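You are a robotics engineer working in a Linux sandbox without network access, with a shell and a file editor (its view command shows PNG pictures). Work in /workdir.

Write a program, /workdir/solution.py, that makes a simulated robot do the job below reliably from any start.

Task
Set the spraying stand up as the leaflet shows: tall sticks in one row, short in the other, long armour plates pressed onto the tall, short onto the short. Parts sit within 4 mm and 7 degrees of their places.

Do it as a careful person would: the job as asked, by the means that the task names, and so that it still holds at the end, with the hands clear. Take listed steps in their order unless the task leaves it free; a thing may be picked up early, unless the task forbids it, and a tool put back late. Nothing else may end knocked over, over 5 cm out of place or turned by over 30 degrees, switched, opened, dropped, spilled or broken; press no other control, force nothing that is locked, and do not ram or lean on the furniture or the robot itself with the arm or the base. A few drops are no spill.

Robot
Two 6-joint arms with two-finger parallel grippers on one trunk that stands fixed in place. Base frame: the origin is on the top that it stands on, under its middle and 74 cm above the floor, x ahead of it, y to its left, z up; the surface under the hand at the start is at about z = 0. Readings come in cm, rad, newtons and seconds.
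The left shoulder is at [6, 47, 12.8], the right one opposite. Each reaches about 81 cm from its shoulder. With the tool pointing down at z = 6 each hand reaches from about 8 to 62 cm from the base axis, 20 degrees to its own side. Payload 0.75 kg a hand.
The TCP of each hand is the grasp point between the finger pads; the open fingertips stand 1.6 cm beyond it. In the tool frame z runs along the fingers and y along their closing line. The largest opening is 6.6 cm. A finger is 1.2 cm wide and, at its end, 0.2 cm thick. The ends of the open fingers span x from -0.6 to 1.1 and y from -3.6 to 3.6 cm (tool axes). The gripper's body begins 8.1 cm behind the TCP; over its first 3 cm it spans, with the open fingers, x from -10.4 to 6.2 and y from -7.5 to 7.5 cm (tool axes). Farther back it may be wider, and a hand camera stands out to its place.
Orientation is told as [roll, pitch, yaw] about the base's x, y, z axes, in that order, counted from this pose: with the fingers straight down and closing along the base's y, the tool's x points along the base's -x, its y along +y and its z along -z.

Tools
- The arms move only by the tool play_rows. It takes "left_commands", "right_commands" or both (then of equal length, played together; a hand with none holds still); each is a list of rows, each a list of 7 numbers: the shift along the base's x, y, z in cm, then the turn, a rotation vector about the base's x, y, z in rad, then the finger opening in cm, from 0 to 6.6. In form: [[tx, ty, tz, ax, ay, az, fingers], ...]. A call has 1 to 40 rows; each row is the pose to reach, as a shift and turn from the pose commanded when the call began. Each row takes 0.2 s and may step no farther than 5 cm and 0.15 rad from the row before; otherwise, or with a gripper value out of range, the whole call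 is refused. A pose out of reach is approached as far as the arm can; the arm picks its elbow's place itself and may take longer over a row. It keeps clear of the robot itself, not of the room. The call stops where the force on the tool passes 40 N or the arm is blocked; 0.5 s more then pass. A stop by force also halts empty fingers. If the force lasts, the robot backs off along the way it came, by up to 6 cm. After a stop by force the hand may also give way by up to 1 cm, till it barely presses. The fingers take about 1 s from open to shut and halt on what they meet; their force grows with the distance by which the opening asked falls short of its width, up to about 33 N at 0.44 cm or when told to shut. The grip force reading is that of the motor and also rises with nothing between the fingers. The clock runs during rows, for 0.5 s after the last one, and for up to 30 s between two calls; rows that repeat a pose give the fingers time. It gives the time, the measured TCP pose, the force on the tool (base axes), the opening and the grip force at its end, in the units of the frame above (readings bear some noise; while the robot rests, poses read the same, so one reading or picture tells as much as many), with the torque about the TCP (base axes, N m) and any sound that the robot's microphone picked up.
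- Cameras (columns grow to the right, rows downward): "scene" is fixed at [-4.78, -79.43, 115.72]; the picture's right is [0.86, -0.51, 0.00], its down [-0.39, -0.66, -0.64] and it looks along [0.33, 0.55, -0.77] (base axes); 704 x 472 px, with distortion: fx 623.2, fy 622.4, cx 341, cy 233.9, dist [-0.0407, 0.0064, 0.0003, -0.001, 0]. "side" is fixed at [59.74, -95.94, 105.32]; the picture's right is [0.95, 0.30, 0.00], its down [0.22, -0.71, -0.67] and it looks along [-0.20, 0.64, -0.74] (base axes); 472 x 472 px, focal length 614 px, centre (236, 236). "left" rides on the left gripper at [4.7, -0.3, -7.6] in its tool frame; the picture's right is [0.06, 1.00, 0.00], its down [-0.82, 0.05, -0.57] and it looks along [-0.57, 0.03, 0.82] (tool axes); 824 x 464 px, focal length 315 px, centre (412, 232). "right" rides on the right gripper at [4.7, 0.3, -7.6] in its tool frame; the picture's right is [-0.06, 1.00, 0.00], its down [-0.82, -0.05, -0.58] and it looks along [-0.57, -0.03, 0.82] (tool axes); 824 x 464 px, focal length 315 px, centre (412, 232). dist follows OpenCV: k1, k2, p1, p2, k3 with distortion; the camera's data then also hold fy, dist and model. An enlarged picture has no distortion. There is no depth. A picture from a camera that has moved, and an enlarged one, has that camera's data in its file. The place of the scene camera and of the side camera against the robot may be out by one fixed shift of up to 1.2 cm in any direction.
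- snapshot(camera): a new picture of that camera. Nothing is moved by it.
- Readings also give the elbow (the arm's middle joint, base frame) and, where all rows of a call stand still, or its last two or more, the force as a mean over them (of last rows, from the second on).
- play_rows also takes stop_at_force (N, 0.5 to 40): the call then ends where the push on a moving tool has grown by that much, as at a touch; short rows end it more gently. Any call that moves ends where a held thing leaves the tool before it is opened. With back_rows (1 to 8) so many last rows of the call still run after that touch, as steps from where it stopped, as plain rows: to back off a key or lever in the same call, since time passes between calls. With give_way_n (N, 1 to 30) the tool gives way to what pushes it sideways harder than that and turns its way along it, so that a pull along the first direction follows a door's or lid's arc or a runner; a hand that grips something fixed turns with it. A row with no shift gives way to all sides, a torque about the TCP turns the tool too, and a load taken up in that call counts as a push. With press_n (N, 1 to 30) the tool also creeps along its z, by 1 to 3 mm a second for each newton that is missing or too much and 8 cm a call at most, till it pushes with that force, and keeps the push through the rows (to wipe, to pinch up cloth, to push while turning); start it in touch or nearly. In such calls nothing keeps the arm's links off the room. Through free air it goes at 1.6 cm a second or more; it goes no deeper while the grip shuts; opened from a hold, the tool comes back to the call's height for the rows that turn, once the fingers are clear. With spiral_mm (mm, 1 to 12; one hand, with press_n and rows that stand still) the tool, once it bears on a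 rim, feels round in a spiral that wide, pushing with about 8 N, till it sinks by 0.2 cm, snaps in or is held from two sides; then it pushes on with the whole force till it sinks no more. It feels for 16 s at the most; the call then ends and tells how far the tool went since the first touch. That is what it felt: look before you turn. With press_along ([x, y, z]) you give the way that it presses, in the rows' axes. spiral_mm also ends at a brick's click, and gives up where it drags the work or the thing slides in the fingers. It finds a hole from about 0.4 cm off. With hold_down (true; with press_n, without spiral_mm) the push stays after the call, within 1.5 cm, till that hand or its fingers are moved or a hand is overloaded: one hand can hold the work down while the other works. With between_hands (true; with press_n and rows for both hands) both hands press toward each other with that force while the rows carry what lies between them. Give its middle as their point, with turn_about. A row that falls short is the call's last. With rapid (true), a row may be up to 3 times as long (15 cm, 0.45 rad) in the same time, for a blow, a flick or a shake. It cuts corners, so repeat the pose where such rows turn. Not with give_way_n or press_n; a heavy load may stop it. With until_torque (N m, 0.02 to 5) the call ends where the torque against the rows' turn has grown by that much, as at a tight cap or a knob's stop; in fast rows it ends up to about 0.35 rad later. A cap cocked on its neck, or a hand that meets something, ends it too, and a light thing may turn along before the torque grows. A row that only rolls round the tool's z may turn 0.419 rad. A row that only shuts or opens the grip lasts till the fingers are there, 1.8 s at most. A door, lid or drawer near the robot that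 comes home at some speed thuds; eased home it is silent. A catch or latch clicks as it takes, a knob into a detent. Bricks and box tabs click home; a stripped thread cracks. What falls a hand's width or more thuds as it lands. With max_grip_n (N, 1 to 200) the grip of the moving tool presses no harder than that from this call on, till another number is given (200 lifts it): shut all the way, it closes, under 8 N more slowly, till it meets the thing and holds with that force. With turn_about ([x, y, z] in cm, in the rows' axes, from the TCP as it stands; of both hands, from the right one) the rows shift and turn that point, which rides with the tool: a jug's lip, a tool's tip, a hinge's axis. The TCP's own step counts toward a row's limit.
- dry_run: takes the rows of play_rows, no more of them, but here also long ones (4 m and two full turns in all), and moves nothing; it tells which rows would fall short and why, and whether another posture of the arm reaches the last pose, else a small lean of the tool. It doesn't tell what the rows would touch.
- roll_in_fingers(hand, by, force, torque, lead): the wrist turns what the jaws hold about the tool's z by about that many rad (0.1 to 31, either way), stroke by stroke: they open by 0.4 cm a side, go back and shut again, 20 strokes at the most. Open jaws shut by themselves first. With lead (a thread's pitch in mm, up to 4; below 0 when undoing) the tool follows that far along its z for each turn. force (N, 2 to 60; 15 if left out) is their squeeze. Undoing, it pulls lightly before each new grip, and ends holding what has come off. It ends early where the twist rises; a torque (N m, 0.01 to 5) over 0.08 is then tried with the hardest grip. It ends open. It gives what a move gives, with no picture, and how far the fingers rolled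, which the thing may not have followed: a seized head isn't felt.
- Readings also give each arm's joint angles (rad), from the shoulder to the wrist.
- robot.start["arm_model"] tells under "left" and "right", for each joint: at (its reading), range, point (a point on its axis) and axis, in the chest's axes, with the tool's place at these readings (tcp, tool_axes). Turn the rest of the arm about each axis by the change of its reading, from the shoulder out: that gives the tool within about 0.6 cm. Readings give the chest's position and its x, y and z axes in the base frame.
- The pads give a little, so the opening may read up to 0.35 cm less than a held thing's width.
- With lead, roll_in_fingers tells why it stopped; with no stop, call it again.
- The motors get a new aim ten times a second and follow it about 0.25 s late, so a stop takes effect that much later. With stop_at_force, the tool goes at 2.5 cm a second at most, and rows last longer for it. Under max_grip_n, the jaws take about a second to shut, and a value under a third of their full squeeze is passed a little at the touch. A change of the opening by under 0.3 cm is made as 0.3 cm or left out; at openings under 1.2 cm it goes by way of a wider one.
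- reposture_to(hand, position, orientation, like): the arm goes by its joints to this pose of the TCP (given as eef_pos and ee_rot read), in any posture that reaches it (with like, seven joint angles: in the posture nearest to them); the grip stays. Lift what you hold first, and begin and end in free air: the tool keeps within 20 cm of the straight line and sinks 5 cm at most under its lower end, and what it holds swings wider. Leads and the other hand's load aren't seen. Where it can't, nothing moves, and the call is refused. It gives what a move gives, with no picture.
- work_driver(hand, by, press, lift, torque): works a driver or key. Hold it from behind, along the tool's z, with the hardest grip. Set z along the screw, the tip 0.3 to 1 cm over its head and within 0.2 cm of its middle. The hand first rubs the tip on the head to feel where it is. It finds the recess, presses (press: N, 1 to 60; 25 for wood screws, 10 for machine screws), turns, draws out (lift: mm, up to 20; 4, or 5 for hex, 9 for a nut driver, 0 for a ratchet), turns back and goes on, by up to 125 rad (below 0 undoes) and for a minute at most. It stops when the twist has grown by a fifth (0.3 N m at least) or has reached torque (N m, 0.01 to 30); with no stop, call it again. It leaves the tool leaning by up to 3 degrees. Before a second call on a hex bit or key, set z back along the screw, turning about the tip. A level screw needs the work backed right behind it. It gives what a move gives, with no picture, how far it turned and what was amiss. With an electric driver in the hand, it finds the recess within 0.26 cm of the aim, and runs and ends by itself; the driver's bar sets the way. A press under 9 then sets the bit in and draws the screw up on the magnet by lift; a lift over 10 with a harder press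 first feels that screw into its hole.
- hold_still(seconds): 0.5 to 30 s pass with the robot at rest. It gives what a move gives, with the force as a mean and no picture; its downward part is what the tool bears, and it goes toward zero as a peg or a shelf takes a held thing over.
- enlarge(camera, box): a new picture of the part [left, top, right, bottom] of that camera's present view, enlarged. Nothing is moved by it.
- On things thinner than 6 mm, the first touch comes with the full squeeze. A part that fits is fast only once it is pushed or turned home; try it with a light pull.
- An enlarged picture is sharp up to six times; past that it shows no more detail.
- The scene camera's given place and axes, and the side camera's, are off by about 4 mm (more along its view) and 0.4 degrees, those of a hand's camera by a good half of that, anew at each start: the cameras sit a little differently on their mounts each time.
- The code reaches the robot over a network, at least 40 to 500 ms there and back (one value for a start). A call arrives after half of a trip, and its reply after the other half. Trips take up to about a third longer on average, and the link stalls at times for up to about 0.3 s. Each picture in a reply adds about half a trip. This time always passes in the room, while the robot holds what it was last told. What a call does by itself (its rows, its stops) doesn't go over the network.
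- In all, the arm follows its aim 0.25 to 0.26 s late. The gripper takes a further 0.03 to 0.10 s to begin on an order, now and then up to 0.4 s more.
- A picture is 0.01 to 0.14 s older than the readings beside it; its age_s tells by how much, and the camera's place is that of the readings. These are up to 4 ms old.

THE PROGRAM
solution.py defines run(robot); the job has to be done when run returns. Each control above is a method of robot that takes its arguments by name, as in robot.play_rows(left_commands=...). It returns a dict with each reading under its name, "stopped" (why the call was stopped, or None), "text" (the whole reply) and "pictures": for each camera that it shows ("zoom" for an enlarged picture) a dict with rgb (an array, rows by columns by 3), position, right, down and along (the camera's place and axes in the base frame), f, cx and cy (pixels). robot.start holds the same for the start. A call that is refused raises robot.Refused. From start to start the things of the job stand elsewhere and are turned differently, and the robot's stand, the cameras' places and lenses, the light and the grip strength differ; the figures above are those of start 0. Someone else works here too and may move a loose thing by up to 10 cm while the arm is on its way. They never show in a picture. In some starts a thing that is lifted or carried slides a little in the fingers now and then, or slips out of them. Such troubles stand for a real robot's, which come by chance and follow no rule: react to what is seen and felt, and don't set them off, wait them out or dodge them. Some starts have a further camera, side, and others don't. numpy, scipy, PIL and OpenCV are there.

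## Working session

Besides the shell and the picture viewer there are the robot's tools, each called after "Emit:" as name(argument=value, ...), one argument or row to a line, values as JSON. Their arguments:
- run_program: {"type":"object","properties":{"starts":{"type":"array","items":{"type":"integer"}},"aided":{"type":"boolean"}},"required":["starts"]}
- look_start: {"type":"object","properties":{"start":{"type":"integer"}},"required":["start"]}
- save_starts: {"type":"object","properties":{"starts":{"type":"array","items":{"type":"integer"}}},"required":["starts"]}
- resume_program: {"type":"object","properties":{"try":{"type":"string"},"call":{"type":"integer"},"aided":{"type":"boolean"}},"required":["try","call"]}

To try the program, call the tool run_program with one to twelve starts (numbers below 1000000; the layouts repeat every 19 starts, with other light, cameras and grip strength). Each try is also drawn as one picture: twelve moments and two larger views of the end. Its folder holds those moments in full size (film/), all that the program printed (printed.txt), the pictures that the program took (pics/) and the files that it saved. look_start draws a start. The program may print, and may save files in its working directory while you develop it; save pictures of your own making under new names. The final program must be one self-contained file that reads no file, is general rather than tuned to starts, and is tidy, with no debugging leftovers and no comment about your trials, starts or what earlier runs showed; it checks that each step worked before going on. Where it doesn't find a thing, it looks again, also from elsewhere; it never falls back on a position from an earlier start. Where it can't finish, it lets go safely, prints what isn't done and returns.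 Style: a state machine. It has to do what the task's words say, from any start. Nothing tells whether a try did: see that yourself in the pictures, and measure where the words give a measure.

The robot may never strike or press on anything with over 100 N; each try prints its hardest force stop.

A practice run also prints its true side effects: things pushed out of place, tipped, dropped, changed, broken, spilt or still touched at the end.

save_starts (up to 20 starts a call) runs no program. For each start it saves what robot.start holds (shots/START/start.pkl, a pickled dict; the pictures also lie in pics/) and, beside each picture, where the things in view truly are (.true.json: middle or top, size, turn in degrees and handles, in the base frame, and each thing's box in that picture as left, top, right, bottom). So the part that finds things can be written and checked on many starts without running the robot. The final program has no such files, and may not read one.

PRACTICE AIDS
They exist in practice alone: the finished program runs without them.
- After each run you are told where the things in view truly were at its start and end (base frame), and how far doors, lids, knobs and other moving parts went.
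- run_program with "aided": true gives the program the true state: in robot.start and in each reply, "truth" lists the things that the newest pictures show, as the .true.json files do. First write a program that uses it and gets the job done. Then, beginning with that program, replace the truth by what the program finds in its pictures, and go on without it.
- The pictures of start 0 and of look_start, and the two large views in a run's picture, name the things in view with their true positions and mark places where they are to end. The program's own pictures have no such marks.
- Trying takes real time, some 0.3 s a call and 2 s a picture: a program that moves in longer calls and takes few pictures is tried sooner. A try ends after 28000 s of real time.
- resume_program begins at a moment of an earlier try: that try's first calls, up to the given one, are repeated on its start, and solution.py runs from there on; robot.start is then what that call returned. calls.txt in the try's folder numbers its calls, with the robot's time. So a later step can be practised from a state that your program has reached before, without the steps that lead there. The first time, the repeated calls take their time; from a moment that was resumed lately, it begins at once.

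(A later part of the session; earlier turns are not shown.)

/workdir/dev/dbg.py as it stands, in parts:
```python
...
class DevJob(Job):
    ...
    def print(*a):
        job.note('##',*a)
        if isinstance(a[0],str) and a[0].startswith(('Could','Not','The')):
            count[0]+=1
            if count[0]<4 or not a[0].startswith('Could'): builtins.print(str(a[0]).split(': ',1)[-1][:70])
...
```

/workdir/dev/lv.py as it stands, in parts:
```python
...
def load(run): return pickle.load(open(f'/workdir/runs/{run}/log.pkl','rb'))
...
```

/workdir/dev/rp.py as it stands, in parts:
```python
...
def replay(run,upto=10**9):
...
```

Emit:
run_program(
  starts=[180,181,182,183,184,185,186,187,188,189,190,191],
  aided=false,
)

```text
start 180: the program ran to its end; ended at 1071 s after 587 calls; force stops 0; side effects: none; picture: runs/045_start180/film.png
truly, at the start (base frame, cm): tall painting stick middle [39.0, 19.0, 6.1], turned -90.0 degrees; tall painting stick middle [39.0, 24.0, 6.1], turned -90.0 degrees; tall painting stick middle [39.0, 29.0, 6.1], turned -90.0 degrees; tall painting stick middle [39.0, 34.0, 6.1], turned -90.0 degrees; short painting stick middle [39.0, -19.0, 4.6], turned -90.0 degrees; short painting stick middle [39.0, -24.0, 4.6], turned -90.0 degrees; short painting stick middle [39.0, -29.0, 4.6], turned -90.0 degrees; short painting stick middle [39.0, -34.0, 4.6], turned -90.0 degrees; long bent armour plate middle [35.1, 18.8, 1.5], turned -111.0 degrees; long bent armour plate middle [30.2, 31.9, 1.5], turned 99.0 degrees; long bent armour plate middle [23.8, -8.5, 1.5], turned -18.0 degrees; long bent armour plate middle [23.3, 4.7, 1.5], turned 25.0 degrees; short bent armour plate middle [47.0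, -1.7, 0.9], turned -51.0 degrees; short bent armour plate middle [44.2, -41.5, 0.7], turned 7.0 degrees; short bent armour plate middle [21.5, -21.3, 1.5], turned -46.0 degrees; short bent armour plate middle [13.7, -30.7, 0.9], turned 88.0 degrees
truly, at the end (base frame, cm): tall painting stick middle [39.2, -8.0, 6.5], turned -167.0 degrees; tall painting stick middle [39.2, -2.6, 6.5], turned -61.0 degrees; tall painting stick middle [39.1, 2.8, 6.5], turned -61.0 degrees; tall painting stick middle [39.1, 8.2, 6.5], turned -109.0 degrees; short painting stick middle [33.7, 8.1, 5.0], turned -151.0 degrees; short painting stick middle [33.8, -8.0, 5.0], turned -98.0 degrees; short painting stick middle [33.8, -2.7, 5.0], turned -120.0 degrees; short painting stick middle [33.8, 2.7, 5.0], turned -120.0 degrees; long bent armour plate middle [39.1, 8.2, 11.2], turned 90.0 degrees; long bent armour plate middle [39.2, -8.0, 11.2], turned -91.0 degrees; long bent armour plate middle [39.1, 2.8, 11.2], turned -90.0 degrees; long bent armour plate middle [39.2, -2.6, 11.2], turned 90.0 degrees; short bent armour plate middle [33.8, 2.7, 8.2], turned -93.0 degrees; short bent armour plate middle [33.8, -8.0, 8.2], turned 90.0 degrees; short bent armour plate middle [33.7, 8.1, 8.2], turned 90.0 degrees; short bent armour plate middle [33.8, -2.7, 8.2], turned -90.0 degrees
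The stand is set up.

start 181: the program ran to its end; ended at 959 s after 543 calls; force stops 0; side effects: none; picture: runs/045_start181/film.png
truly, at the start (base frame, cm): tall painting stick middle [44.0, 19.0, 6.1], turned -90.0 degrees; tall painting stick middle [44.0, 24.0, 6.1], turned -90.0 degrees; tall painting stick middle [44.0, 29.0, 6.1], turned -90.0 degrees; tall painting stick middle [44.0, 34.0, 6.1], turned -90.0 degrees; short painting stick middle [44.0, -19.0, 4.6], turned -90.0 degrees; short painting stick middle [44.0, -24.0, 4.6], turned -90.0 degrees; short painting stick middle [44.0, -29.0, 4.6], turned -90.0 degrees; short painting stick middle [44.0, -34.0, 4.6], turned -90.0 degrees; long bent armour plate middle [38.9, 18.4, 1.5], turned 8.0 degrees; long bent armour plate middle [52.1, 38.3, 1.0], turned 120.0 degrees; long bent armour plate middle [23.5, 34.3, 1.5], turned 123.0 degrees; long bent armour plate middle [26.0, -2.2, 1.5], turned 62.0 degrees; short bent armour plate middle [35.6, -20.1, 1.5], turned 171.0 degrees; short bent armour plate middle [33.7, -34.8, 1.5], turned -155.0 degrees; short bent armour plate middle [24.1, -20.1, 1.5], turned 17.0 degrees; short bent armour plate middle [27.5, -34.1, 1.5], turned 45.0 degrees
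truly, at the end (base frame, cm): tall painting stick middle [44.3, -8.1, 6.5], turned 179.0 degrees; tall painting stick middle [44.2, 8.1, 6.5], turned -110.0 degrees; tall painting stick middle [44.3, 2.7, 6.5], turned -91.0 degrees; tall painting stick middle [44.3, -2.7, 6.5], turned -121.0 degrees; short painting stick middle [38.8, 8.1, 5.0], turned -27.0 degrees; short painting stick middle [38.9, -8.1, 5.0], turned -92.0 degrees; short painting stick middle [38.9, -2.7, 5.0], turned -111.0 degrees; short painting stick middle [38.9, 2.7, 5.0], turned -123.0 degrees; long bent armour plate middle [44.3, -8.1, 11.2], turned -90.0 degrees; long bent armour plate middle [44.2, 8.1, 11.2], turned -91.0 degrees; long bent armour plate middle [44.3, 2.7, 11.2], turned -90.0 degrees; long bent armour plate middle [44.3, -2.7, 11.2], turned 90.0 degrees; short bent armour plate middle [38.8, 8.1, 8.2], turned -90.0 degrees; short bent armour plate middle [38.9, -2.7, 8.2], turned -91.0 degrees; short bent armour plate middle [38.9, 2.7, 8.2], turned 89.0 degrees; short bent armour plate middle [38.9, -8.1, 8.2], turned 90.0 degrees
Could not hover over the part and measure it: the long plate does not show where it was
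Could not hover over the part and measure it: the long plate does not show where it was
The stand is set up.

start 182: the program ran to its end; ended at 1191 s after 643 calls; force stops 0; side effects: none; picture: runs/045_start182/film.png
truly, at the start (base frame, cm): tall painting stick middle [44.0, 19.0, 6.1], turned -90.0 degrees; tall painting stick middle [44.0, 24.0, 6.1], turned -90.0 degrees; tall painting stick middle [44.0, 29.0, 6.1], turned -90.0 degrees; tall painting stick middle [44.0, 34.0, 6.1], turned -90.0 degrees; short painting stick middle [44.0, -19.0, 4.6], turned -90.0 degrees; short painting stick middle [44.0, -24.0, 4.6], turned -90.0 degrees; short painting stick middle [44.0, -29.0, 4.6], turned -90.0 degrees; short painting stick middle [44.0, -34.0, 4.6], turned -90.0 degrees; long bent armour plate middle [38.9, 16.7, 1.5], turned 84.0 degrees; long bent armour plate middle [51.8, 37.8, 1.2], turned 149.0 degrees; long bent armour plate middle [19.1, -1.1, 1.2], turned -6.0 degrees; long bent armour plate middle [23.1, 23.8, 1.5], turned -173.0 degrees; short bent armour plate middle [43.6, -14.0, 1.5], turned 171.0 degrees; short bent armour plate middle [43.7, -38.4, 1.5], turned -47.0 degrees; short bent armour plate middle [19.2, -7.3, 0.9], turned 74.0 degrees; short bent armour plate middle [24.3, -31.3, 1.5], turned -177.0 degrees
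truly, at the end (base frame, cm): tall painting stick middle [44.1, 8.0, 6.5], turned -100.0 degrees; tall painting stick middle [44.2, -8.1, 6.5], turned -152.0 degrees; tall painting stick middle [44.2, 2.6, 6.5], turned -107.0 degrees; tall painting stick middle [44.1, -2.8, 6.5], turned -120.0 degrees; short painting stick middle [38.8, 2.7, 5.0], turned -119.0 degrees; short painting stick middle [38.7, 8.1, 5.0], turned -41.0 degrees; short painting stick middle [38.8, -8.1, 5.0], turned -106.0 degrees; short painting stick middle [38.7, -2.8, 5.0], turned -133.0 degrees; long bent armour plate middle [44.1, 8.0, 11.2], turned -90.0 degrees; long bent armour plate middle [44.2, -8.1, 11.2], turned 89.0 degrees; long bent armour plate middle [44.1, -2.8, 11.2], turned -90.0 degrees; long bent armour plate middle [44.2, 2.6, 11.2], turned -89.0 degrees; short bent armour plate middle [38.8, 2.7, 8.2], turned 90.0 degrees; short bent armour plate middle [38.7, -2.8, 8.2], turned -90.0 degrees; short bent armour plate middle [38.8, -8.1, 8.2], turned -90.0 degrees; short bent armour plate middle [38.7, 8.1, 8.2], turned -89.0 degrees
Could not put a stick into its hole: the short stick misses its hole
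Could not close the fingers on the part: the short plate is not where it was
Could not close the fingers on the part: the short plate is not where it was
The stand is set up.

start 183: the program ran to its end; ended at 859 s after 495 calls; force stops 0; side effects: none; picture: runs/045_start183/film.png
truly, at the start (base frame, cm): tall painting stick middle [39.0, 19.0, 6.1], turned -90.0 degrees; tall painting stick middle [39.0, 24.0, 6.1], turned -90.0 degrees; tall painting stick middle [39.0, 29.0, 6.1], turned -90.0 degrees; tall painting stick middle [39.0, 34.0, 6.1], turned -90.0 degrees; short painting stick middle [39.0, -19.0, 4.6], turned -90.0 degrees; short painting stick middle [39.0, -24.0, 4.6], turned -90.0 degrees; short painting stick middle [39.0, -29.0, 4.6], turned -90.0 degrees; short painting stick middle [39.0, -34.0, 4.6], turned -90.0 degrees; long bent armour plate middle [33.8, 15.4, 1.5], turned 25.0 degrees; long bent armour plate middle [46.6, 41.2, 0.7], turned -90.0 degrees; long bent armour plate middle [14.5, -3.3, 1.2], turned 44.0 degrees; long bent armour plate middle [8.5, 14.0, 0.7], turned -43.0 degrees; short bent armour plate middle [44.2, -18.7, 1.5], turned 24.0 degrees; short bent armour plate middle [35.1, -29.5, 1.5], turned -151.0 degrees; short bent armour plate middle [20.1, -9.8, 1.5], turned 131.0 degrees; short bent armour plate middle [18.8, -33.8, 1.5], turned 110.0 degrees
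truly, at the end (base frame, cm): tall painting stick middle [39.2, -8.1, 6.5], turned -164.0 degrees; tall painting stick middle [39.2, 8.1, 6.5], turned -107.0 degrees; tall painting stick middle [39.2, 2.7, 6.5], turned -90.0 degrees; tall painting stick middle [39.2, -2.7, 6.5], turned -117.0 degrees; short painting stick middle [33.7, 8.1, 5.0], turned -150.0 degrees; short painting stick middle [33.8, 2.7, 5.0], turned -137.0 degrees; short painting stick middle [33.8, -8.1, 5.0], turned -115.0 degrees; short painting stick middle [33.8, -2.7, 5.0], turned -120.0 degrees; long bent armour plate middle [39.2, 8.1, 11.2], turned 90.0 degrees; long bent armour plate middle [39.2, 2.7, 11.2], turned 91.0 degrees; long bent armour plate middle [39.2, -2.7, 11.2], turned -89.0 degrees; long bent armour plate middle [39.2, -8.1, 11.2], turned -90.0 degrees; short bent armour plate middle [33.8, 2.7, 8.2], turned 90.0 degrees; short bent armour plate middle [33.8, -2.7, 8.2], turned -90.0 degrees; short bent armour plate middle [33.8, -8.1, 8.2], turned -91.0 degrees; short bent armour plate middle [33.7, 8.1, 8.2], turned -90.0 degrees
Could not let go and draw back: the left arm was stopped: row 1 (row 1: the arm can't take that pose from this posture; short by 0.0 cm and 0.052 rad)
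The stand is set up.

start 184: the program ran to its end; ended at 830 s after 472 calls; force stops 0; side effects: none; picture: runs/045_start184/film.png
truly, at the start (base frame, cm): tall painting stick middle [39.0, 19.0, 6.1], turned -90.0 degrees; tall painting stick middle [39.0, 24.0, 6.1], turned -90.0 degrees; tall painting stick middle [39.0, 29.0, 6.1], turned -90.0 degrees; tall painting stick middle [39.0, 34.0, 6.1], turned -90.0 degrees; short painting stick middle [39.0, -19.0, 4.6], turned -90.0 degrees; short painting stick middle [39.0, -24.0, 4.6], turned -90.0 degrees; short painting stick middle [39.0, -29.0, 4.6], turned -90.0 degrees; short painting stick middle [39.0, -34.0, 4.6], turned -90.0 degrees; long bent armour plate middle [27.9, 10.2, 1.5], turned -90.0 degrees; long bent armour plate middle [28.8, 39.3, 1.5], turned 61.0 degrees; long bent armour plate middle [18.5, 19.4, 1.5], turned 11.0 degrees; long bent armour plate middle [19.4, 3.2, 1.5], turned 47.0 degrees; short bent armour plate middle [43.4, -14.7, 1.5], turned -16.0 degrees; short bent armour plate middle [37.0, -39.1, 1.5], turned -68.0 degrees; short bent armour plate middle [23.6, -7.4, 1.5], turned -124.0 degrees; short bent armour plate middle [15.9, -29.8, 1.5], turned 150.0 degrees
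truly, at the end (base frame, cm): tall painting stick middle [39.2, 8.1, 6.5], turned -92.0 degrees; tall painting stick middle [39.2, 2.7, 6.5], turned -89.0 degrees; tall painting stick middle [39.2, -2.8, 6.5], turned -118.0 degrees; tall painting stick middle [39.2, -8.1, 6.5], turned -107.0 degrees; short painting stick middle [33.8, 8.1, 5.0], turned -148.0 degrees; short painting stick middle [33.8, -8.1, 5.0], turned -104.0 degrees; short painting stick middle [33.8, -2.7, 5.0], turned -122.0 degrees; short painting stick middle [33.8, 2.6, 5.0], turned -118.0 degrees; long bent armour plate middle [39.2, 8.1, 11.2], turned -91.0 degrees; long bent armour plate middle [39.2, -8.1, 11.2], turned 89.0 degrees; long bent armour plate middle [39.2, -2.8, 11.2], turned 90.0 degrees; long bent armour plate middle [39.2, 2.7, 11.2], turned 89.0 degrees; short bent armour plate middle [33.8, -2.7, 8.2], turned -90.0 degrees; short bent armour plate middle [33.8, 2.6, 8.2], turned -89.0 degrees; short bent armour plate middle [33.8, 8.1, 8.2], turned -90.0 degrees; short bent armour plate middle [33.8, -8.1, 8.2], turned 90.0 degrees
The stand is set up.

start 185: the program ran to its end; ended at 1143 s after 644 calls; force stops 0; side effects: none; picture: runs/045_start185/film.png
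truly, at the start (base frame, cm): tall painting stick middle [44.0, 19.0, 6.1], turned -90.0 degrees; tall painting stick middle [44.0, 24.0, 6.1], turned -90.0 degrees; tall painting stick middle [44.0, 29.0, 6.1], turned -90.0 degrees; tall painting stick middle [44.0, 34.0, 6.1], turned -90.0 degrees; short painting stick middle [44.0, -19.0, 4.6], turned -90.0 degrees; short painting stick middle [44.0, -24.0, 4.6], turned -90.0 degrees; short painting stick middle [44.0, -29.0, 4.6], turned -90.0 degrees; short painting stick middle [44.0, -34.0, 4.6], turned -90.0 degrees; long bent armour plate middle [49.6, 12.0, 1.5], turned 90.0 degrees; long bent armour plate middle [37.4, 39.1, 1.5], turned -25.0 degrees; long bent armour plate middle [23.0, -9.2, 1.5], turned 20.0 degrees; long bent armour plate middle [27.6, 30.4, 1.5], turned 125.0 degrees; short bent armour plate middle [43.5, -14.8, 1.5], turned 19.0 degrees; short bent armour plate middle [39.3, -39.3, 1.5], turned -106.0 degrees; short bent armour plate middle [21.1, -2.0, 1.5], turned 168.0 degrees; short bent armour plate middle [14.7, -22.1, 0.7], turned 167.0 degrees
truly, at the end (base frame, cm): tall painting stick middle [44.3, -8.1, 6.5], turned -63.0 degrees; tall painting stick middle [44.2, 2.7, 6.5], turned 0.0 degrees; tall painting stick middle [44.1, 8.1, 6.5], turned -123.0 degrees; tall painting stick middle [44.2, -2.7, 6.5], turned -124.0 degrees; short painting stick middle [38.7, 8.1, 5.0], turned -29.0 degrees; short painting stick middle [38.9, -8.1, 5.0], turned -100.0 degrees; short painting stick middle [38.7, 2.7, 5.0], turned -119.0 degrees; short painting stick middle [38.8, -2.7, 5.0], turned -121.0 degrees; long bent armour plate middle [44.1, 8.1, 11.2], turned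 90.0 degrees; long bent armour plate middle [44.3, -8.1, 11.2], turned -91.0 degrees; long bent armour plate middle [44.2, -2.7, 11.2], turned -88.0 degrees; long bent armour plate middle [44.2, 2.7, 11.2], turned -91.0 degrees; short bent armour plate middle [38.7, 2.7, 8.2], turned -90.0 degrees; short bent armour plate middle [38.7, 8.1, 8.2], turned -89.0 degrees; short bent armour plate middle [38.8, -2.7, 8.2], turned -89.0 degrees; short bent armour plate middle [38.9, -8.1, 8.2], turned -89.0 degrees
The stand is set up.

start 186: the program ran to its end; ended at 1125 s after 584 calls; force stops 0; side effects: none; picture: runs/045_start186/film.png
truly, at the start (base frame, cm): tall painting stick middle [44.0, 14.0, 6.1], turned -90.0 degrees; tall painting stick middle [44.0, 19.0, 6.1], turned -90.0 degrees; tall painting stick middle [44.0, 24.0, 6.1], turned -90.0 degrees; tall painting stick middle [44.0, 29.0, 6.1], turned -90.0 degrees; short painting stick middle [44.0, -24.0, 4.6], turned -90.0 degrees; short painting stick middle [44.0, -29.0, 4.6], turned -90.0 degrees; short painting stick middle [44.0, -34.0, 4.6], turned -90.0 degrees; short painting stick middle [44.0, -39.0, 4.6], turned -90.0 degrees; long bent armour plate middle [50.2, 14.8, 1.5], turned 157.0 degrees; long bent armour plate middle [48.8, 23.2, 1.5], turned 70.0 degrees; long bent armour plate middle [27.3, -16.2, 1.5], turned -99.0 degrees; long bent armour plate middle [14.9, 11.4, 0.7], turned 29.0 degrees; short bent armour plate middle [32.2, -19.4, 1.5], turned 68.0 degrees; short bent armour plate middle [40.8, -29.5, 1.5], turned -111.0 degrees; short bent armour plate middle [14.3, -4.5, 0.7], turned -17.0 degrees; short bent armour plate middle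 [17.1, -30.2, 0.7], turned 35.0 degrees
truly, at the end (base frame, cm): tall painting stick middle [44.1, -13.1, 6.5], turned 160.0 degrees; tall painting stick middle [44.2, -7.7, 6.5], turned -164.0 degrees; tall painting stick middle [44.2, 3.1, 6.5], turned -107.0 degrees; short painting stick middle [38.8, 3.1, 5.0], turned -50.0 degrees; short painting stick middle [38.8, -13.1, 5.0], turned -105.0 degrees; short painting stick middle [38.8, -7.7, 5.0], turned -119.0 degrees; short painting stick middle [38.8, -2.3, 5.0], turned -120.0 degrees; long bent armour plate middle [44.2, 3.1, 11.2], turned 91.0 degrees; long bent armour plate middle [44.1, -13.1, 11.2], turned 91.0 degrees; long bent armour plate middle [44.2, -2.3, 11.2], turned 90.0 degrees; long bent armour plate middle [44.2, -7.7, 11.2], turned 89.0 degrees; short bent armour plate middle [38.8, -2.3, 8.2], turned 90.0 degrees; short bent armour plate middle [38.8, -7.7, 8.2], turned -91.0 degrees; short bent armour plate middle [38.8, 3.1, 8.2], turned -90.0 degrees; short bent armour plate middle [38.8, -13.1, 8.2], turned 90.0 degrees; duster middle [23.1, -71.2, 1.6], its own corners [[17.4, -77.6, 0.1], [13.3, -70.4, 0.3], [31.8, -69.3, 0.1], [29.7, -78.1, 0.1]], 27% lying open
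Could not put a stick into its hole: the tall stick misses its hole
Could not line the part up just above its place: the long plate does not come over its place
The stand is set up.

start 187: the program ran to its end; ended at 927 s after 534 calls; force stops 0; side effects: none; picture: runs/045_start187/film.png
truly, at the start (base frame, cm): tall painting stick middle [44.0, 14.0, 6.1], turned -90.0 degrees; tall painting stick middle [44.0, 19.0, 6.1], turned -90.0 degrees; tall painting stick middle [44.0, 24.0, 6.1], turned -90.0 degrees; tall painting stick middle [44.0, 29.0, 6.1], turned -90.0 degrees; short painting stick middle [44.0, -24.0, 4.6], turned -90.0 degrees; short painting stick middle [44.0, -29.0, 4.6], turned -90.0 degrees; short painting stick middle [44.0, -34.0, 4.6], turned -90.0 degrees; short painting stick middle [44.0, -39.0, 4.6], turned -90.0 degrees; long bent armour plate middle [31.2, -2.1, 1.5], turned 13.0 degrees; long bent armour plate middle [30.1, 32.7, 1.5], turned 161.0 degrees; long bent armour plate middle [18.1, -14.3, 0.7], turned 177.0 degrees; long bent armour plate middle [27.2, -7.0, 1.5], turned -142.0 degrees; short bent armour plate middle [32.6, -16.5, 1.5], turned 142.0 degrees; short bent armour plate middle [50.4, -42.9, 1.5], turned -17.0 degrees; short bent armour plate middle [21.1, -0.9, 1.5], turned -41.0 degrees; short bent armour plate middle [20.0, -34.3, 1.3], turned -54.0 degrees
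truly, at the end (base frame, cm): tall painting stick middle [44.2, -13.1, 6.5], turned 165.0 degrees; tall painting stick middle [44.2, -7.8, 6.5], turned 179.0 degrees; tall painting stick middle [44.1, 3.1, 6.5], turned -108.0 degrees; tall painting stick middle [44.2, -2.3, 6.5], turned -106.0 degrees; short painting stick middle [38.8, 3.1, 5.0], turned -147.0 degrees; short painting stick middle [38.8, -13.2, 5.0], turned -116.0 degrees; short painting stick middle [38.8, -7.8, 5.0], turned -116.0 degrees; short painting stick middle [38.8, -2.3, 5.0], turned -118.0 degrees; long bent armour plate middle [44.1, 3.1, 11.2], turned -89.0 degrees; long bent armour plate middle [44.2, -13.1, 11.2], turned 90.0 degrees; long bent armour plate middle [44.2, -7.8, 11.2], turned -90.0 degrees; long bent armour plate middle [44.2, -2.3, 11.2], turned -91.0 degrees; short bent armour plate middle [38.8, -13.2, 8.2], turned 90.0 degrees; short bent armour plate middle [38.8, -2.3, 8.2], turned 90.0 degrees; short bent armour plate middle [38.8, 3.1, 8.2], turned -90.0 degrees; short bent armour plate middle [38.8, -7.8, 8.2], turned -90.0 degrees
The stand is set up.

start 188: the program ran to its end; ended at 1215 s after 607 calls; force stops 0; side effects: none; picture: runs/045_start188/film.png
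truly, at the start (base frame, cm): tall painting stick middle [44.0, 9.0, 6.1], turned -90.0 degrees; tall painting stick middle [44.0, 14.0, 6.1], turned -90.0 degrees; tall painting stick middle [44.0, 19.0, 6.1], turned -90.0 degrees; tall painting stick middle [44.0, 24.0, 6.1], turned -90.0 degrees; short painting stick middle [44.0, -29.0, 4.6], turned -90.0 degrees; short painting stick middle [44.0, -34.0, 4.6], turned -90.0 degrees; short painting stick middle [44.0, -39.0, 4.6], turned -90.0 degrees; short painting stick middle [44.0, -44.0, 4.6], turned -90.0 degrees; long bent armour plate middle [35.1, 10.7, 1.5], turned 46.0 degrees; long bent armour plate middle [39.8, 20.8, 1.5], turned 168.0 degrees; long bent armour plate middle [24.7, -1.9, 1.5], turned -89.0 degrees; long bent armour plate middle [30.0, -12.5, 1.5], turned 22.0 degrees; short bent armour plate middle [47.7, -26.6, 1.5], turned 128.0 degrees; short bent armour plate middle [35.3, -47.0, 1.5], turned 169.0 degrees; short bent armour plate middle [19.5, -16.3, 1.1], turned -171.0 degrees; short bent armour plate middle [23.6, -40.6, 1.5], turned 172.0 degrees
truly, at the end (base frame, cm): tall painting stick middle [44.2, -18.1, 6.5], turned -150.0 degrees; tall painting stick middle [44.2, -12.7, 6.5], turned -164.0 degrees; tall painting stick middle [44.2, -1.9, 6.5], turned -161.0 degrees; tall painting stick middle [44.2, -7.3, 6.5], turned -104.0 degrees; short painting stick middle [38.8, -18.1, 5.0], turned -81.0 degrees; short painting stick middle [38.8, -12.7, 5.0], turned -40.0 degrees; short painting stick middle [38.8, -7.3, 5.0], turned -118.0 degrees; short painting stick middle [38.8, -1.9, 5.0], turned -77.0 degrees; long bent armour plate middle [44.2, -1.9, 11.2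], turned 91.0 degrees; long bent armour plate middle [44.2, -12.7, 11.2], turned -90.0 degrees; long bent armour plate middle [44.2, -18.1, 11.2], turned -89.0 degrees; long bent armour plate middle [44.2, -7.3, 11.2], turned 91.0 degrees; short bent armour plate middle [38.8, -12.7, 8.2], turned 90.0 degrees; short bent armour plate middle [38.8, -1.9, 8.2], turned -91.0 degrees; short bent armour plate middle [38.8, -18.1, 8.2], turned 91.0 degrees; short bent armour plate middle [38.8, -7.3, 8.2], turned -89.0 degrees
Could not put a stick into its hole: the tall stick misses its hole
Could not close the fingers on the part: the short plate is not where it was
The stand is set up.

start 189: the program ran to its end; ended at 1118 s after 605 calls; force stops 0; side effects: none; picture: runs/045_start189/film.png
truly, at the start (base frame, cm): tall painting stick middle [44.0, 19.0, 6.1], turned -90.0 degrees; tall painting stick middle [44.0, 24.0, 6.1], turned -90.0 degrees; tall painting stick middle [44.0, 29.0, 6.1], turned -90.0 degrees; tall painting stick middle [44.0, 34.0, 6.1], turned -90.0 degrees; short painting stick middle [44.0, -19.0, 4.6], turned -90.0 degrees; short painting stick middle [44.0, -24.0, 4.6], turned -90.0 degrees; short painting stick middle [44.0, -29.0, 4.6], turned -90.0 degrees; short painting stick middle [44.0, -34.0, 4.6], turned -90.0 degrees; long bent armour plate middle [31.5, 20.9, 1.5], turned -11.0 degrees; long bent armour plate middle [40.1, 25.7, 1.5], turned -93.0 degrees; long bent armour plate middle [14.6, -4.9, 0.7], turned 108.0 degrees; long bent armour plate middle [13.3, 5.8, 0.7], turned 149.0 degrees; short bent armour plate middle [38.7, 15.9, 1.5], turned 17.0 degrees; short bent armour plate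 middle [32.9, -30.7, 1.5], turned 11.0 degrees; short bent armour plate middle [25.5, -0.5, 1.5], turned 59.0 degrees; short bent armour plate middle [19.9, -27.7, 1.3], turned 147.0 degrees
truly, at the end (base frame, cm): tall painting stick middle [44.2, -8.0, 6.5], turned -18.0 degrees; tall painting stick middle [44.1, 8.1, 6.5], turned -110.0 degrees; tall painting stick middle [44.2, -2.6, 6.5], turned -149.0 degrees; tall painting stick middle [44.1, 2.8, 6.5], turned -168.0 degrees; short painting stick middle [38.7, 8.2, 5.0], turned -37.0 degrees; short painting stick middle [38.8, -8.0, 5.0], turned -105.0 degrees; short painting stick middle [38.8, -2.7, 5.0], turned -120.0 degrees; short painting stick middle [38.8, 2.7, 5.0], turned -123.0 degrees; long bent armour plate middle [44.1, 2.8, 11.2], turned 90.0 degrees; long bent armour plate middle [44.2, -8.0, 11.2], turned 90.0 degrees; long bent armour plate middle [44.2, -2.6, 11.2], turned -89.0 degrees; long bent armour plate middle [44.1, 8.1, 11.2], turned -89.0 degrees; short bent armour plate middle [38.7, 8.2, 8.2], turned -89.0 degrees; short bent armour plate middle [38.8, -2.7, 8.2], turned 90.0 degrees; short bent armour plate middle [38.8, 2.7, 8.2], turned 91.0 degrees; short bent armour plate middle [38.8, -8.0, 8.2], turned 90.0 degrees
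The stand is set up.

start 190: the program ran to its end; ended at 1188 s after 522 calls; force stops 0; side effects: none; picture: runs/045_start190/film.png
truly, at the start (base frame, cm): tall painting stick middle [44.0, 9.0, 6.1], turned -90.0 degrees; tall painting stick middle [44.0, 14.0, 6.1], turned -90.0 degrees; tall painting stick middle [44.0, 19.0, 6.1], turned -90.0 degrees; tall painting stick middle [44.0, 24.0, 6.1], turned -90.0 degrees; short painting stick middle [44.0, -29.0, 4.6], turned -90.0 degrees; short painting stick middle [44.0, -34.0, 4.6], turned -90.0 degrees; short painting stick middle [44.0, -39.0, 4.6], turned -90.0 degrees; short painting stick middle [44.0, -44.0, 4.6], turned -90.0 degrees; long bent armour plate middle [35.1, 4.6, 1.5], turned -14.0 degrees; long bent armour plate middle [48.5, 31.5, 1.0], turned -19.0 degrees; long bent armour plate middle [15.6, -7.0, 0.7], turned -141.0 degrees; long bent armour plate middle [25.6, 23.4, 1.5], turned 119.0 degrees; short bent armour plate middle [38.7, -24.5, 1.5], turned 83.0 degrees; short bent armour plate middle [46.2, -48.2, 1.5], turned 133.0 degrees; short bent armour plate middle [23.2, -6.7, 1.5], turned 99.0 degrees; short bent armour plate middle [27.6, -32.7, 1.5], turned 81.0 degrees
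truly, at the end (base frame, cm): tall painting stick middle [44.2, -18.1, 6.5], turned -141.0 degrees; tall painting stick middle [44.2, -12.7, 6.5], turned -154.0 degrees; tall painting stick middle [44.2, -7.3, 6.5], turned -164.0 degrees; tall painting stick middle [44.2, -1.9, 6.5], turned -118.0 degrees; short painting stick middle [38.8, -18.1, 5.0], turned -104.0 degrees; short painting stick middle [38.8, -12.7, 5.0], turned -119.0 degrees; short painting stick middle [38.8, -7.3, 5.0], turned -121.0 degrees; short painting stick middle [38.8, -1.8, 5.0], turned -75.0 degrees; long bent armour plate middle [44.2, -7.3, 11.2], turned 91.0 degrees; long bent armour plate middle [44.2, -12.7, 11.2], turned -92.0 degrees; long bent armour plate middle [44.2, -1.9, 11.2], turned 90.0 degrees; long bent armour plate middle [44.2, -18.1, 11.2], turned 89.0 degrees; short bent armour plate middle [38.8, -18.1, 8.2], turned 90.0 degrees; short bent armour plate middle [38.8, -7.3, 8.2], turned -90.0 degrees; short bent armour plate middle [38.8, -1.8, 8.2], turned 90.0 degrees; short bent armour plate middle [38.8, -12.7, 8.2], turned 90.0 degrees
The stand is set up.

start 191: the program ran to its end; ended at 1201 s after 636 calls; force stops 0; side effects: none; picture: runs/045_start191/film.png
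truly, at the start (base frame, cm): tall painting stick middle [44.0, 14.0, 6.1], turned -90.0 degrees; tall painting stick middle [44.0, 19.0, 6.1], turned -90.0 degrees; tall painting stick middle [44.0, 24.0, 6.1], turned -90.0 degrees; tall painting stick middle [44.0, 29.0, 6.1], turned -90.0 degrees; short painting stick middle [44.0, -24.0, 4.6], turned -90.0 degrees; short painting stick middle [44.0, -29.0, 4.6], turned -90.0 degrees; short painting stick middle [44.0, -34.0, 4.6], turned -90.0 degrees; short painting stick middle [44.0, -39.0, 4.6], turned -90.0 degrees; long bent armour plate middle [39.4, 10.6, 1.5], turned -24.0 degrees; long bent armour plate middle [36.6, 22.6, 1.5], turned -140.0 degrees; long bent armour plate middle [19.0, -15.4, 1.1], turned -20.0 degrees; long bent armour plate middle [29.9, 9.1, 1.5], turned 1.0 degrees; short bent armour plate middle [40.9, -22.0, 1.5], turned 89.0 degrees; short bent armour plate middle [30.9, -42.6, 1.5], turned -150.0 degrees; short bent armour plate middle [23.4, -22.9, 1.5], turned -75.0 degrees; short bent armour plate middle [23.0, -36.0, 1.5], turned 30.0 degrees
truly, at the end (base frame, cm): tall painting stick middle [44.1, -13.2, 6.5], turned 50.0 degrees; tall painting stick middle [44.1, -7.8, 6.5], turned 50.0 degrees; tall painting stick middle [44.2, 3.0, 6.5], turned -101.0 degrees; tall painting stick middle [44.1, -2.4, 6.5], turned -128.0 degrees; short painting stick middle [38.7, -13.2, 5.0], turned -106.0 degrees; short painting stick middle [38.7, -7.7, 5.0], turned -120.0 degrees; short painting stick middle [38.7, 3.0, 5.0], turned -61.0 degrees; short painting stick middle [38.7, -2.3, 5.0], turned -80.0 degrees; long bent armour plate middle [44.1, -13.2, 11.2], turned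 -92.0 degrees; long bent armour plate middle [44.1, -7.8, 11.2], turned 90.0 degrees; long bent armour plate middle [44.1, -2.4, 11.2], turned -91.0 degrees; long bent armour plate middle [44.2, 3.0, 11.2], turned 92.0 degrees; short bent armour plate middle [38.7, -7.7, 8.2], turned 90.0 degrees; short bent armour plate middle [38.7, 3.0, 8.2], turned -90.0 degrees; short bent armour plate middle [38.7, -2.3, 8.2], turned -90.0 degrees; short bent armour plate middle [38.7, -13.2, 8.2], turned 90.0 degrees
Could not press a plate onto its stick: the long plate finds no stick under it
The stand is set up.
```

View /workdir/runs/045_start186/film.png

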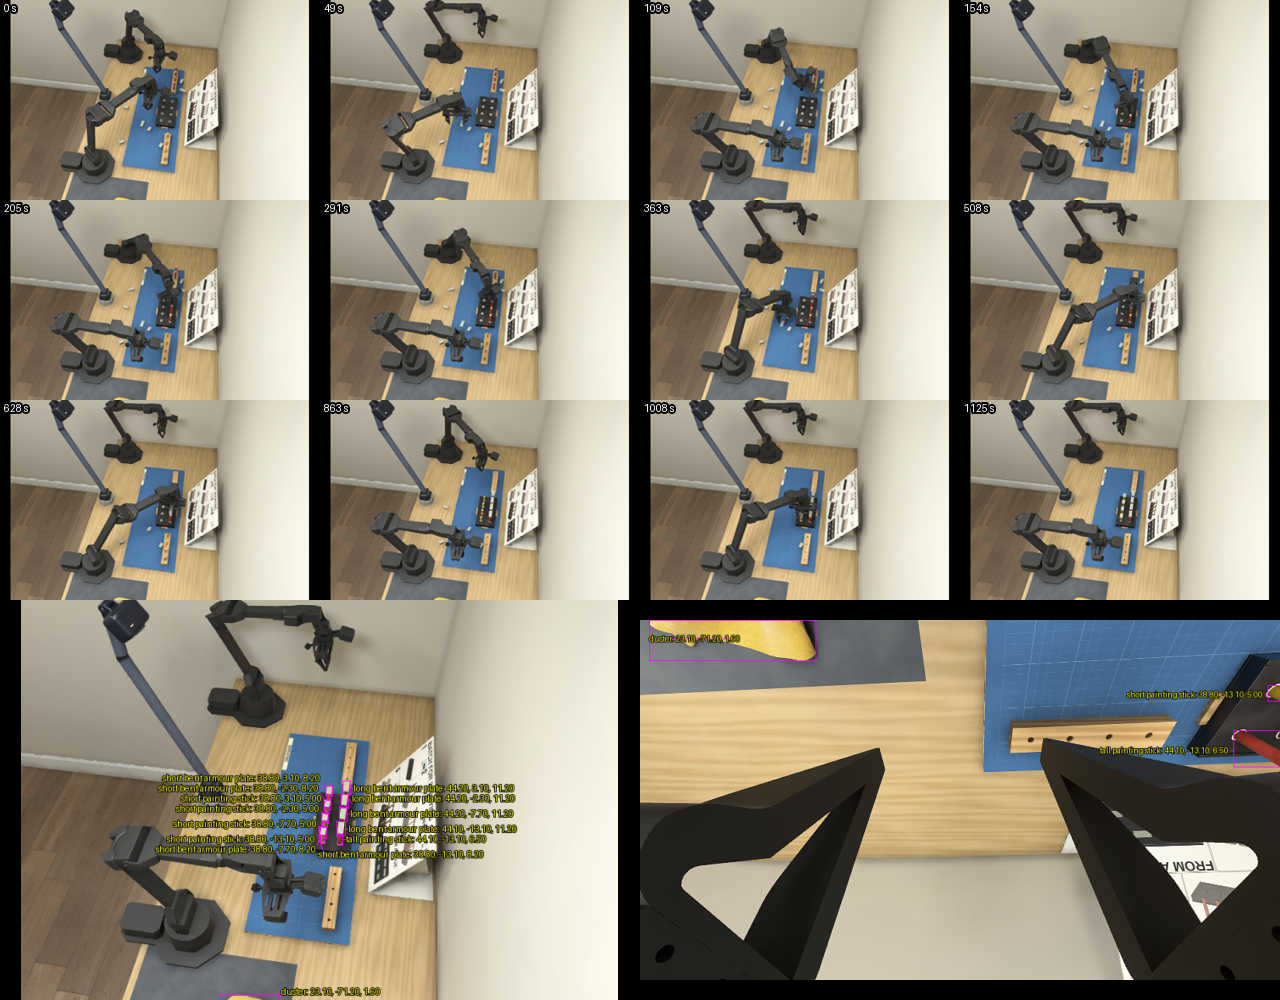

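```bash
cd /workdir && cp -r src src_045 && ls runs/045_start186 runs/045_start186/film && cat runs/045_start191/printed.txt && head -5 runs/045_start191/calls.txt && cat dev/sheet.py dev/rp.py dev/u2.py
```

```text
runs/045_start186:
calls.txt
film
film.png
pics
printed.txt
solution.py

runs/045_start186/film:
00_0s.png
01_49s.png
02_109s.png
03_154s.png
04_205s.png
05_291s.png
06_363s.png
07_508s.png
08_628s.png
09_863s.png
10_1008s.png
11_1125s.png
Could not press a plate onto its stick: the long plate finds no stick under it
The stand is set up.
1 4.1 s play_rows
2 7.8 s play_rows
3 7.9 s snapshot
4 12.4 s play_rows
5 12.6 s snapshot
import sys,cv2,numpy as np,glob,os
run=sys.argv[1];ids=[int(x) for x in sys.argv[2].split(',')];cols=int(sys.argv[3]) if len(sys.argv)>3 else 3
ims=[]
for i in ids:
    f=[g for g in glob.glob(f'/workdir/runs/{run}/pics/*.png') if int(os.path.basename(g).split('_')[0])==i][0]
    im=cv2.imread(f)[0:400,112:712];cv2.putText(im,os.path.basename(f)[:-4],(5,20),0,0.7,(0,255,255),2);ims.append(im)
while len(ims)%cols: ims.append(0*ims[0])
S=np.vstack([np.hstack(ims[k:k+cols]) for k in range(0,len(ims),cols)])
s=min(1,1600/S.shape[1]);cv2.imwrite('/workdir/v/sheet.png',cv2.resize(S,None,fx=s,fy=s,interpolation=cv2.INTER_AREA))
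from lv import *
import glob,os
def pic(f):
    p=json.load(open(f[:-3]+'json'));p['rgb']=cv2.imread(f)[:,:,::-1];return p
def replay(run,upto=10**9):
    d=f'/workdir/runs/{run}/pics';n=int(run.split('start')[1]);R=FakeRobot(n)
    P={c:pic(f'{d}/000_{c}.png') for c in('scene','side','left','right') if os.path.exists(f'{d}/000_{c}.png')}
    bal={c:white_balance(p['rgb']) for c,p in P.items()}
    mat=find_mat([View(P[c],bal[c]) for c in('scene','side') if c in P])
    cal=Calibration(('left','right'),np.r_[mat[:2,3],0]);arms={h:Arm(R,h,cal) for h in('left','right')}
    w=World(cal,mat,list(arms.values()));loc=Locator(cal,mat,list(arms.values()));out=[];seen=[]
    for f in sorted((f for f in glob.glob(d+'/*.png') if not os.path.basename(f).startswith('000')),key=lambda f:int(os.path.basename(f).split('_')[0])):
        i,h=os.path.basename(f)[:-4].split('_');i=int(i)
        if i>upto: break
        if h not in arms: continue
        p=pic(f);a=arms[h];bal[h]=white_balance(p['rgb']) if bal[h] is None else bal[h];v=View(p,bal[h]);a.q=a.kin.inverse(v.T@inv(a.eye));a.looks=9
        v.tool=v.T@inv(a.eye);dark=v.masks['dark']>127
        def sc(o):
            c=v.blank()
            for s in(-1,1): v.silhouette(apply(v.tool,finger_corners(o,s)),c)
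            return (dark*2.-1)[c>0].sum()
        a.opening=max((0,1.1,1.7,2.2,2.7,3.3,4.3,5.3,6.6),key=sc);v.marks=loc.locate(a,v)
        if not loc.stand_known:
            seen.append(v)
            if len(seen)==12:
                cal.x[:3]=find_stand(seen,mat);loc.stand_known=True;w.leaflet=find_leaflet(seen,mat);w.racks={k:find_rack(seen,mat,k) for k in(TALL_STICK,SHORT_STICK)}
        out.append(dict(i=i,file=f,arm=h,T=v.T,tool=v.tool,q=a.q,opening=a.opening,marks=v.marks,stand=cal.stand,mat=mat,bal=bal[h],racks={k.name:r for k,r in w.racks.items()},leaflet=w.leaflet,loose=[],mounted=[],hold=None,x=cal.x.copy()))
    pickle.dump(out,open(f'/workdir/runs/{run}/replay.pkl','wb'));return out
if __name__=='__main__':
    print([(e['i'],e['marks']) for e in replay(sys.argv[1])])
from lv import *
C=pickle.load(open(f'/workdir/runs/{sys.argv[1]}/calls.pkl','rb'));lo,hi=int(sys.argv[2]),int(sys.argv[3]);P=np.array(eval(sys.argv[4]));R=float(sys.argv[5]) if len(sys.argv)>5 else 1.5;last=set()
for i in range(lo,hi):
    f,k,r=C[i];h='left' if 'left_commands' in k else 'right'
    s=set((t['name'][0]+t['name'].split()[-1][0],*t['centre'],t['tilt'],t['yaw']) for t in r.get('truth') or [] if np.linalg.norm(np.array(t['centre'][:2])-P)<R)
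    if f=='play_rows':print(i,h[0],*(r.get(h+k,'') for k in('_eef_pos','_force','_opening')),r.get('heard',''),(r['stopped'] or '')[:20],sorted(s-last))
    else: print(i,f,r.get('heard',''))
    last=s
```

```bash
cd /workdir/dev && ls ../runs/045_start186/pics | grep png | sort -n | tail -6; ids=$(ls ../runs/045_start186/pics | grep png | sort -n | tail -6 | cut -d_ -f1 | sed 's/^0*//' | paste -sd,); python3 sheet.py 045_start186 $ids 3
```

```text
613_right.png
615_right.png
620_right.png
623_right.png
630_right.png
632_right.png
```

View /workdir/v/sheet.png

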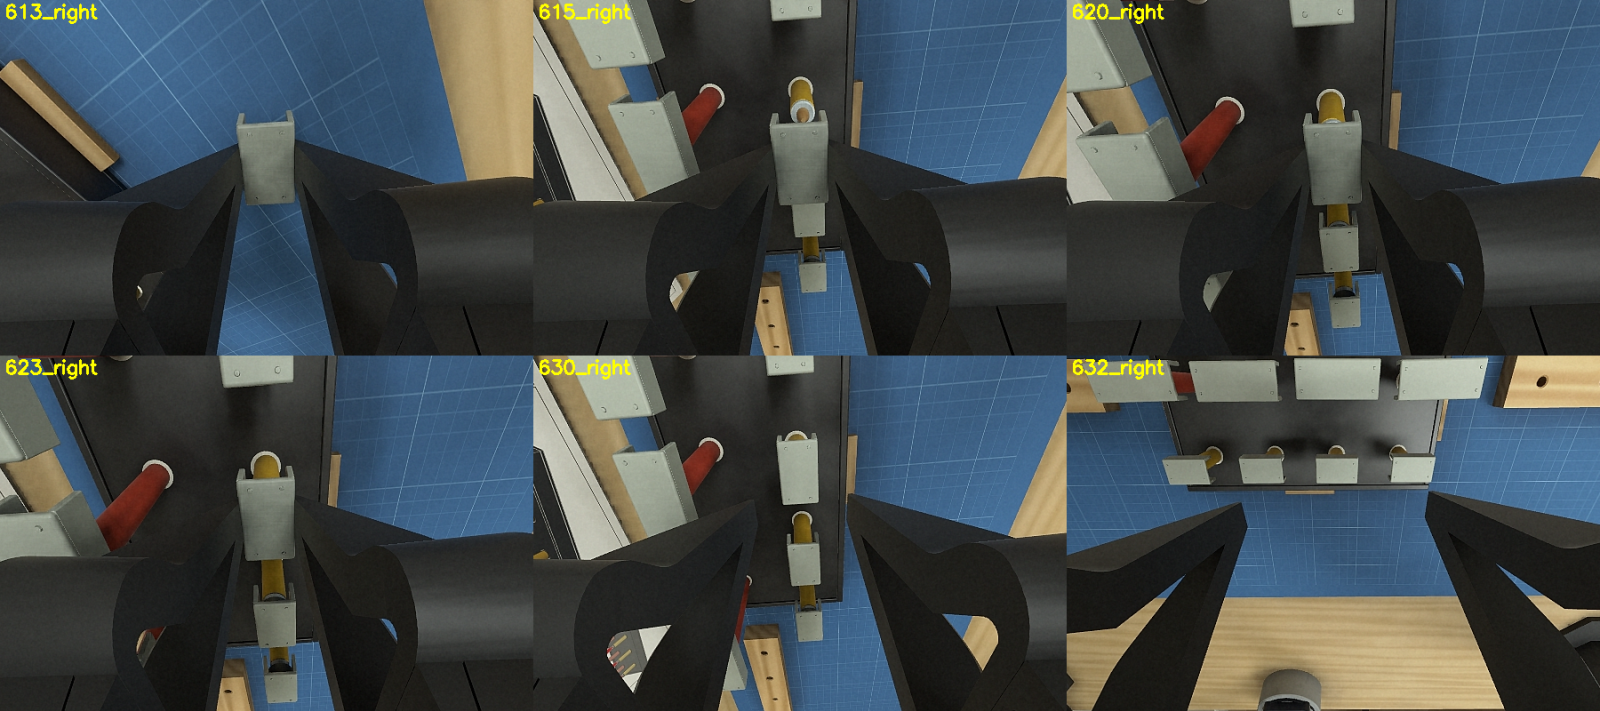

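```bash
cd /workdir/dev && timeout 550 python3 rp.py 045_start191 >/dev/null; python3 - <<'E'
import pickle,numpy as np
L=pickle.load(open('/workdir/runs/045_start191/replay.pkl','rb'))
for e in L[12:70]: print(e['i'],e['arm'][0],e['opening'],np.round(e['tool'][:3,3],1))
E
```

```text
40 l 4.3 [40.4 13.6 11. ]
43 l 4.3 [42.2 14.2  9.3]
53 l 1.7 [44.  14.1 11.4]
55 l 1.7 [ 44.1 -12.1  11.3]
58 l 1.7 [ 44.  -12.    9.9]
62 l 1.7 [ 44.2 -12.1  10.2]
67 l 1.7 [ 44.1 -12.1   8.9]
73 l 4.3 [42.3 -8.7 10.2]
76 l 3.3 [41.5 18.8 14.9]
78 l 3.3 [42.9 19.1 11.1]
88 l 1.7 [44.  19.5 12.2]
91 l 1.7 [44.1 -7.  12.3]
93 l 1.7 [44.1 -6.9 11.1]
97 l 1.7 [44.2 -6.9 11.3]
101 l 1.7 [44.2 -6.9  9.8]
109 l 4.3 [42.7 -4.2 12.6]
111 l 4.3 [42.4 30.7 15.1]
113 l 4.3 [43.2 30.2 11.3]
120 l 1.7 [44.8 29.4 12.9]
123 l 1.7 [44.  -1.7 12. ]
126 l 1.7 [44.2 -1.8 11.5]
129 l 1.7 [44.  -1.7 10.1]
135 l 4.3 [42.7 -0.2 13.2]
137 l 4.3 [43.1 25.4 15.1]
140 l 4.3 [43.6 25.1 11.3]
147 l 2.2 [44.4 24.5 12.6]
150 l 1.7 [44.2  3.5 12.9]
152 l 1.7 [44.1  3.7 11.7]
156 l 1.7 [44.3  3.6 11.4]
160 l 1.7 [44.2  3.8 10. ]
165 l 4.3 [43.5  4.7 14.1]
167 l 4.3 [32.4 10.   7.7]
170 l 1.7 [31.5 10.   5.1]
174 l 2.2 [30.6  9.7  5.7]
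176 l 0 [44.7  3.9 16.3]
180 l 0 [44.5  4.1 13.8]
184 l 0 [44.4  4.  12.7]
192 l 1.1 [44.7  5.8 15.8]
196 r 4.3 [ 19.5 -16.1   6.9]
199 r 4.3 [ 19.3 -15.2   4.5]
204 r 2.7 [ 19.1 -14.7   5.8]
206 r 2.7 [44.3 -2.2 14.4]
209 r 2.7 [44.2 -2.4 13.6]
211 r 2.7 [44.4 -2.3 13.6]
214 r 2.7 [44.3 -2.2 12.3]
222 r 4.3 [44.5 -4.  16.9]
226 l 4.3 [36.7 23.7  7.2]
228 l 4.3 [36.9 23.4  4.8]
235 l 1.7 [37.1 23.4  5.7]
239 l 2.2 [24.6 -4.6  5.4]
246 l 4.3 [24.5 -4.9  7.8]
251 r 4.3 [24.4 -4.5  6.9]
253 r 4.3 [24.5 -4.4  4.7]
257 r 2.7 [24.6 -4.1  5.8]
259 r 2.2 [ 44.5 -12.6  15.7]
264 r 2.7 [ 44.2 -12.4  13.5]
268 r 2.7 [ 44.2 -12.5  13.4]
272 r 2.7 [ 44.  -12.5  12.2]
```

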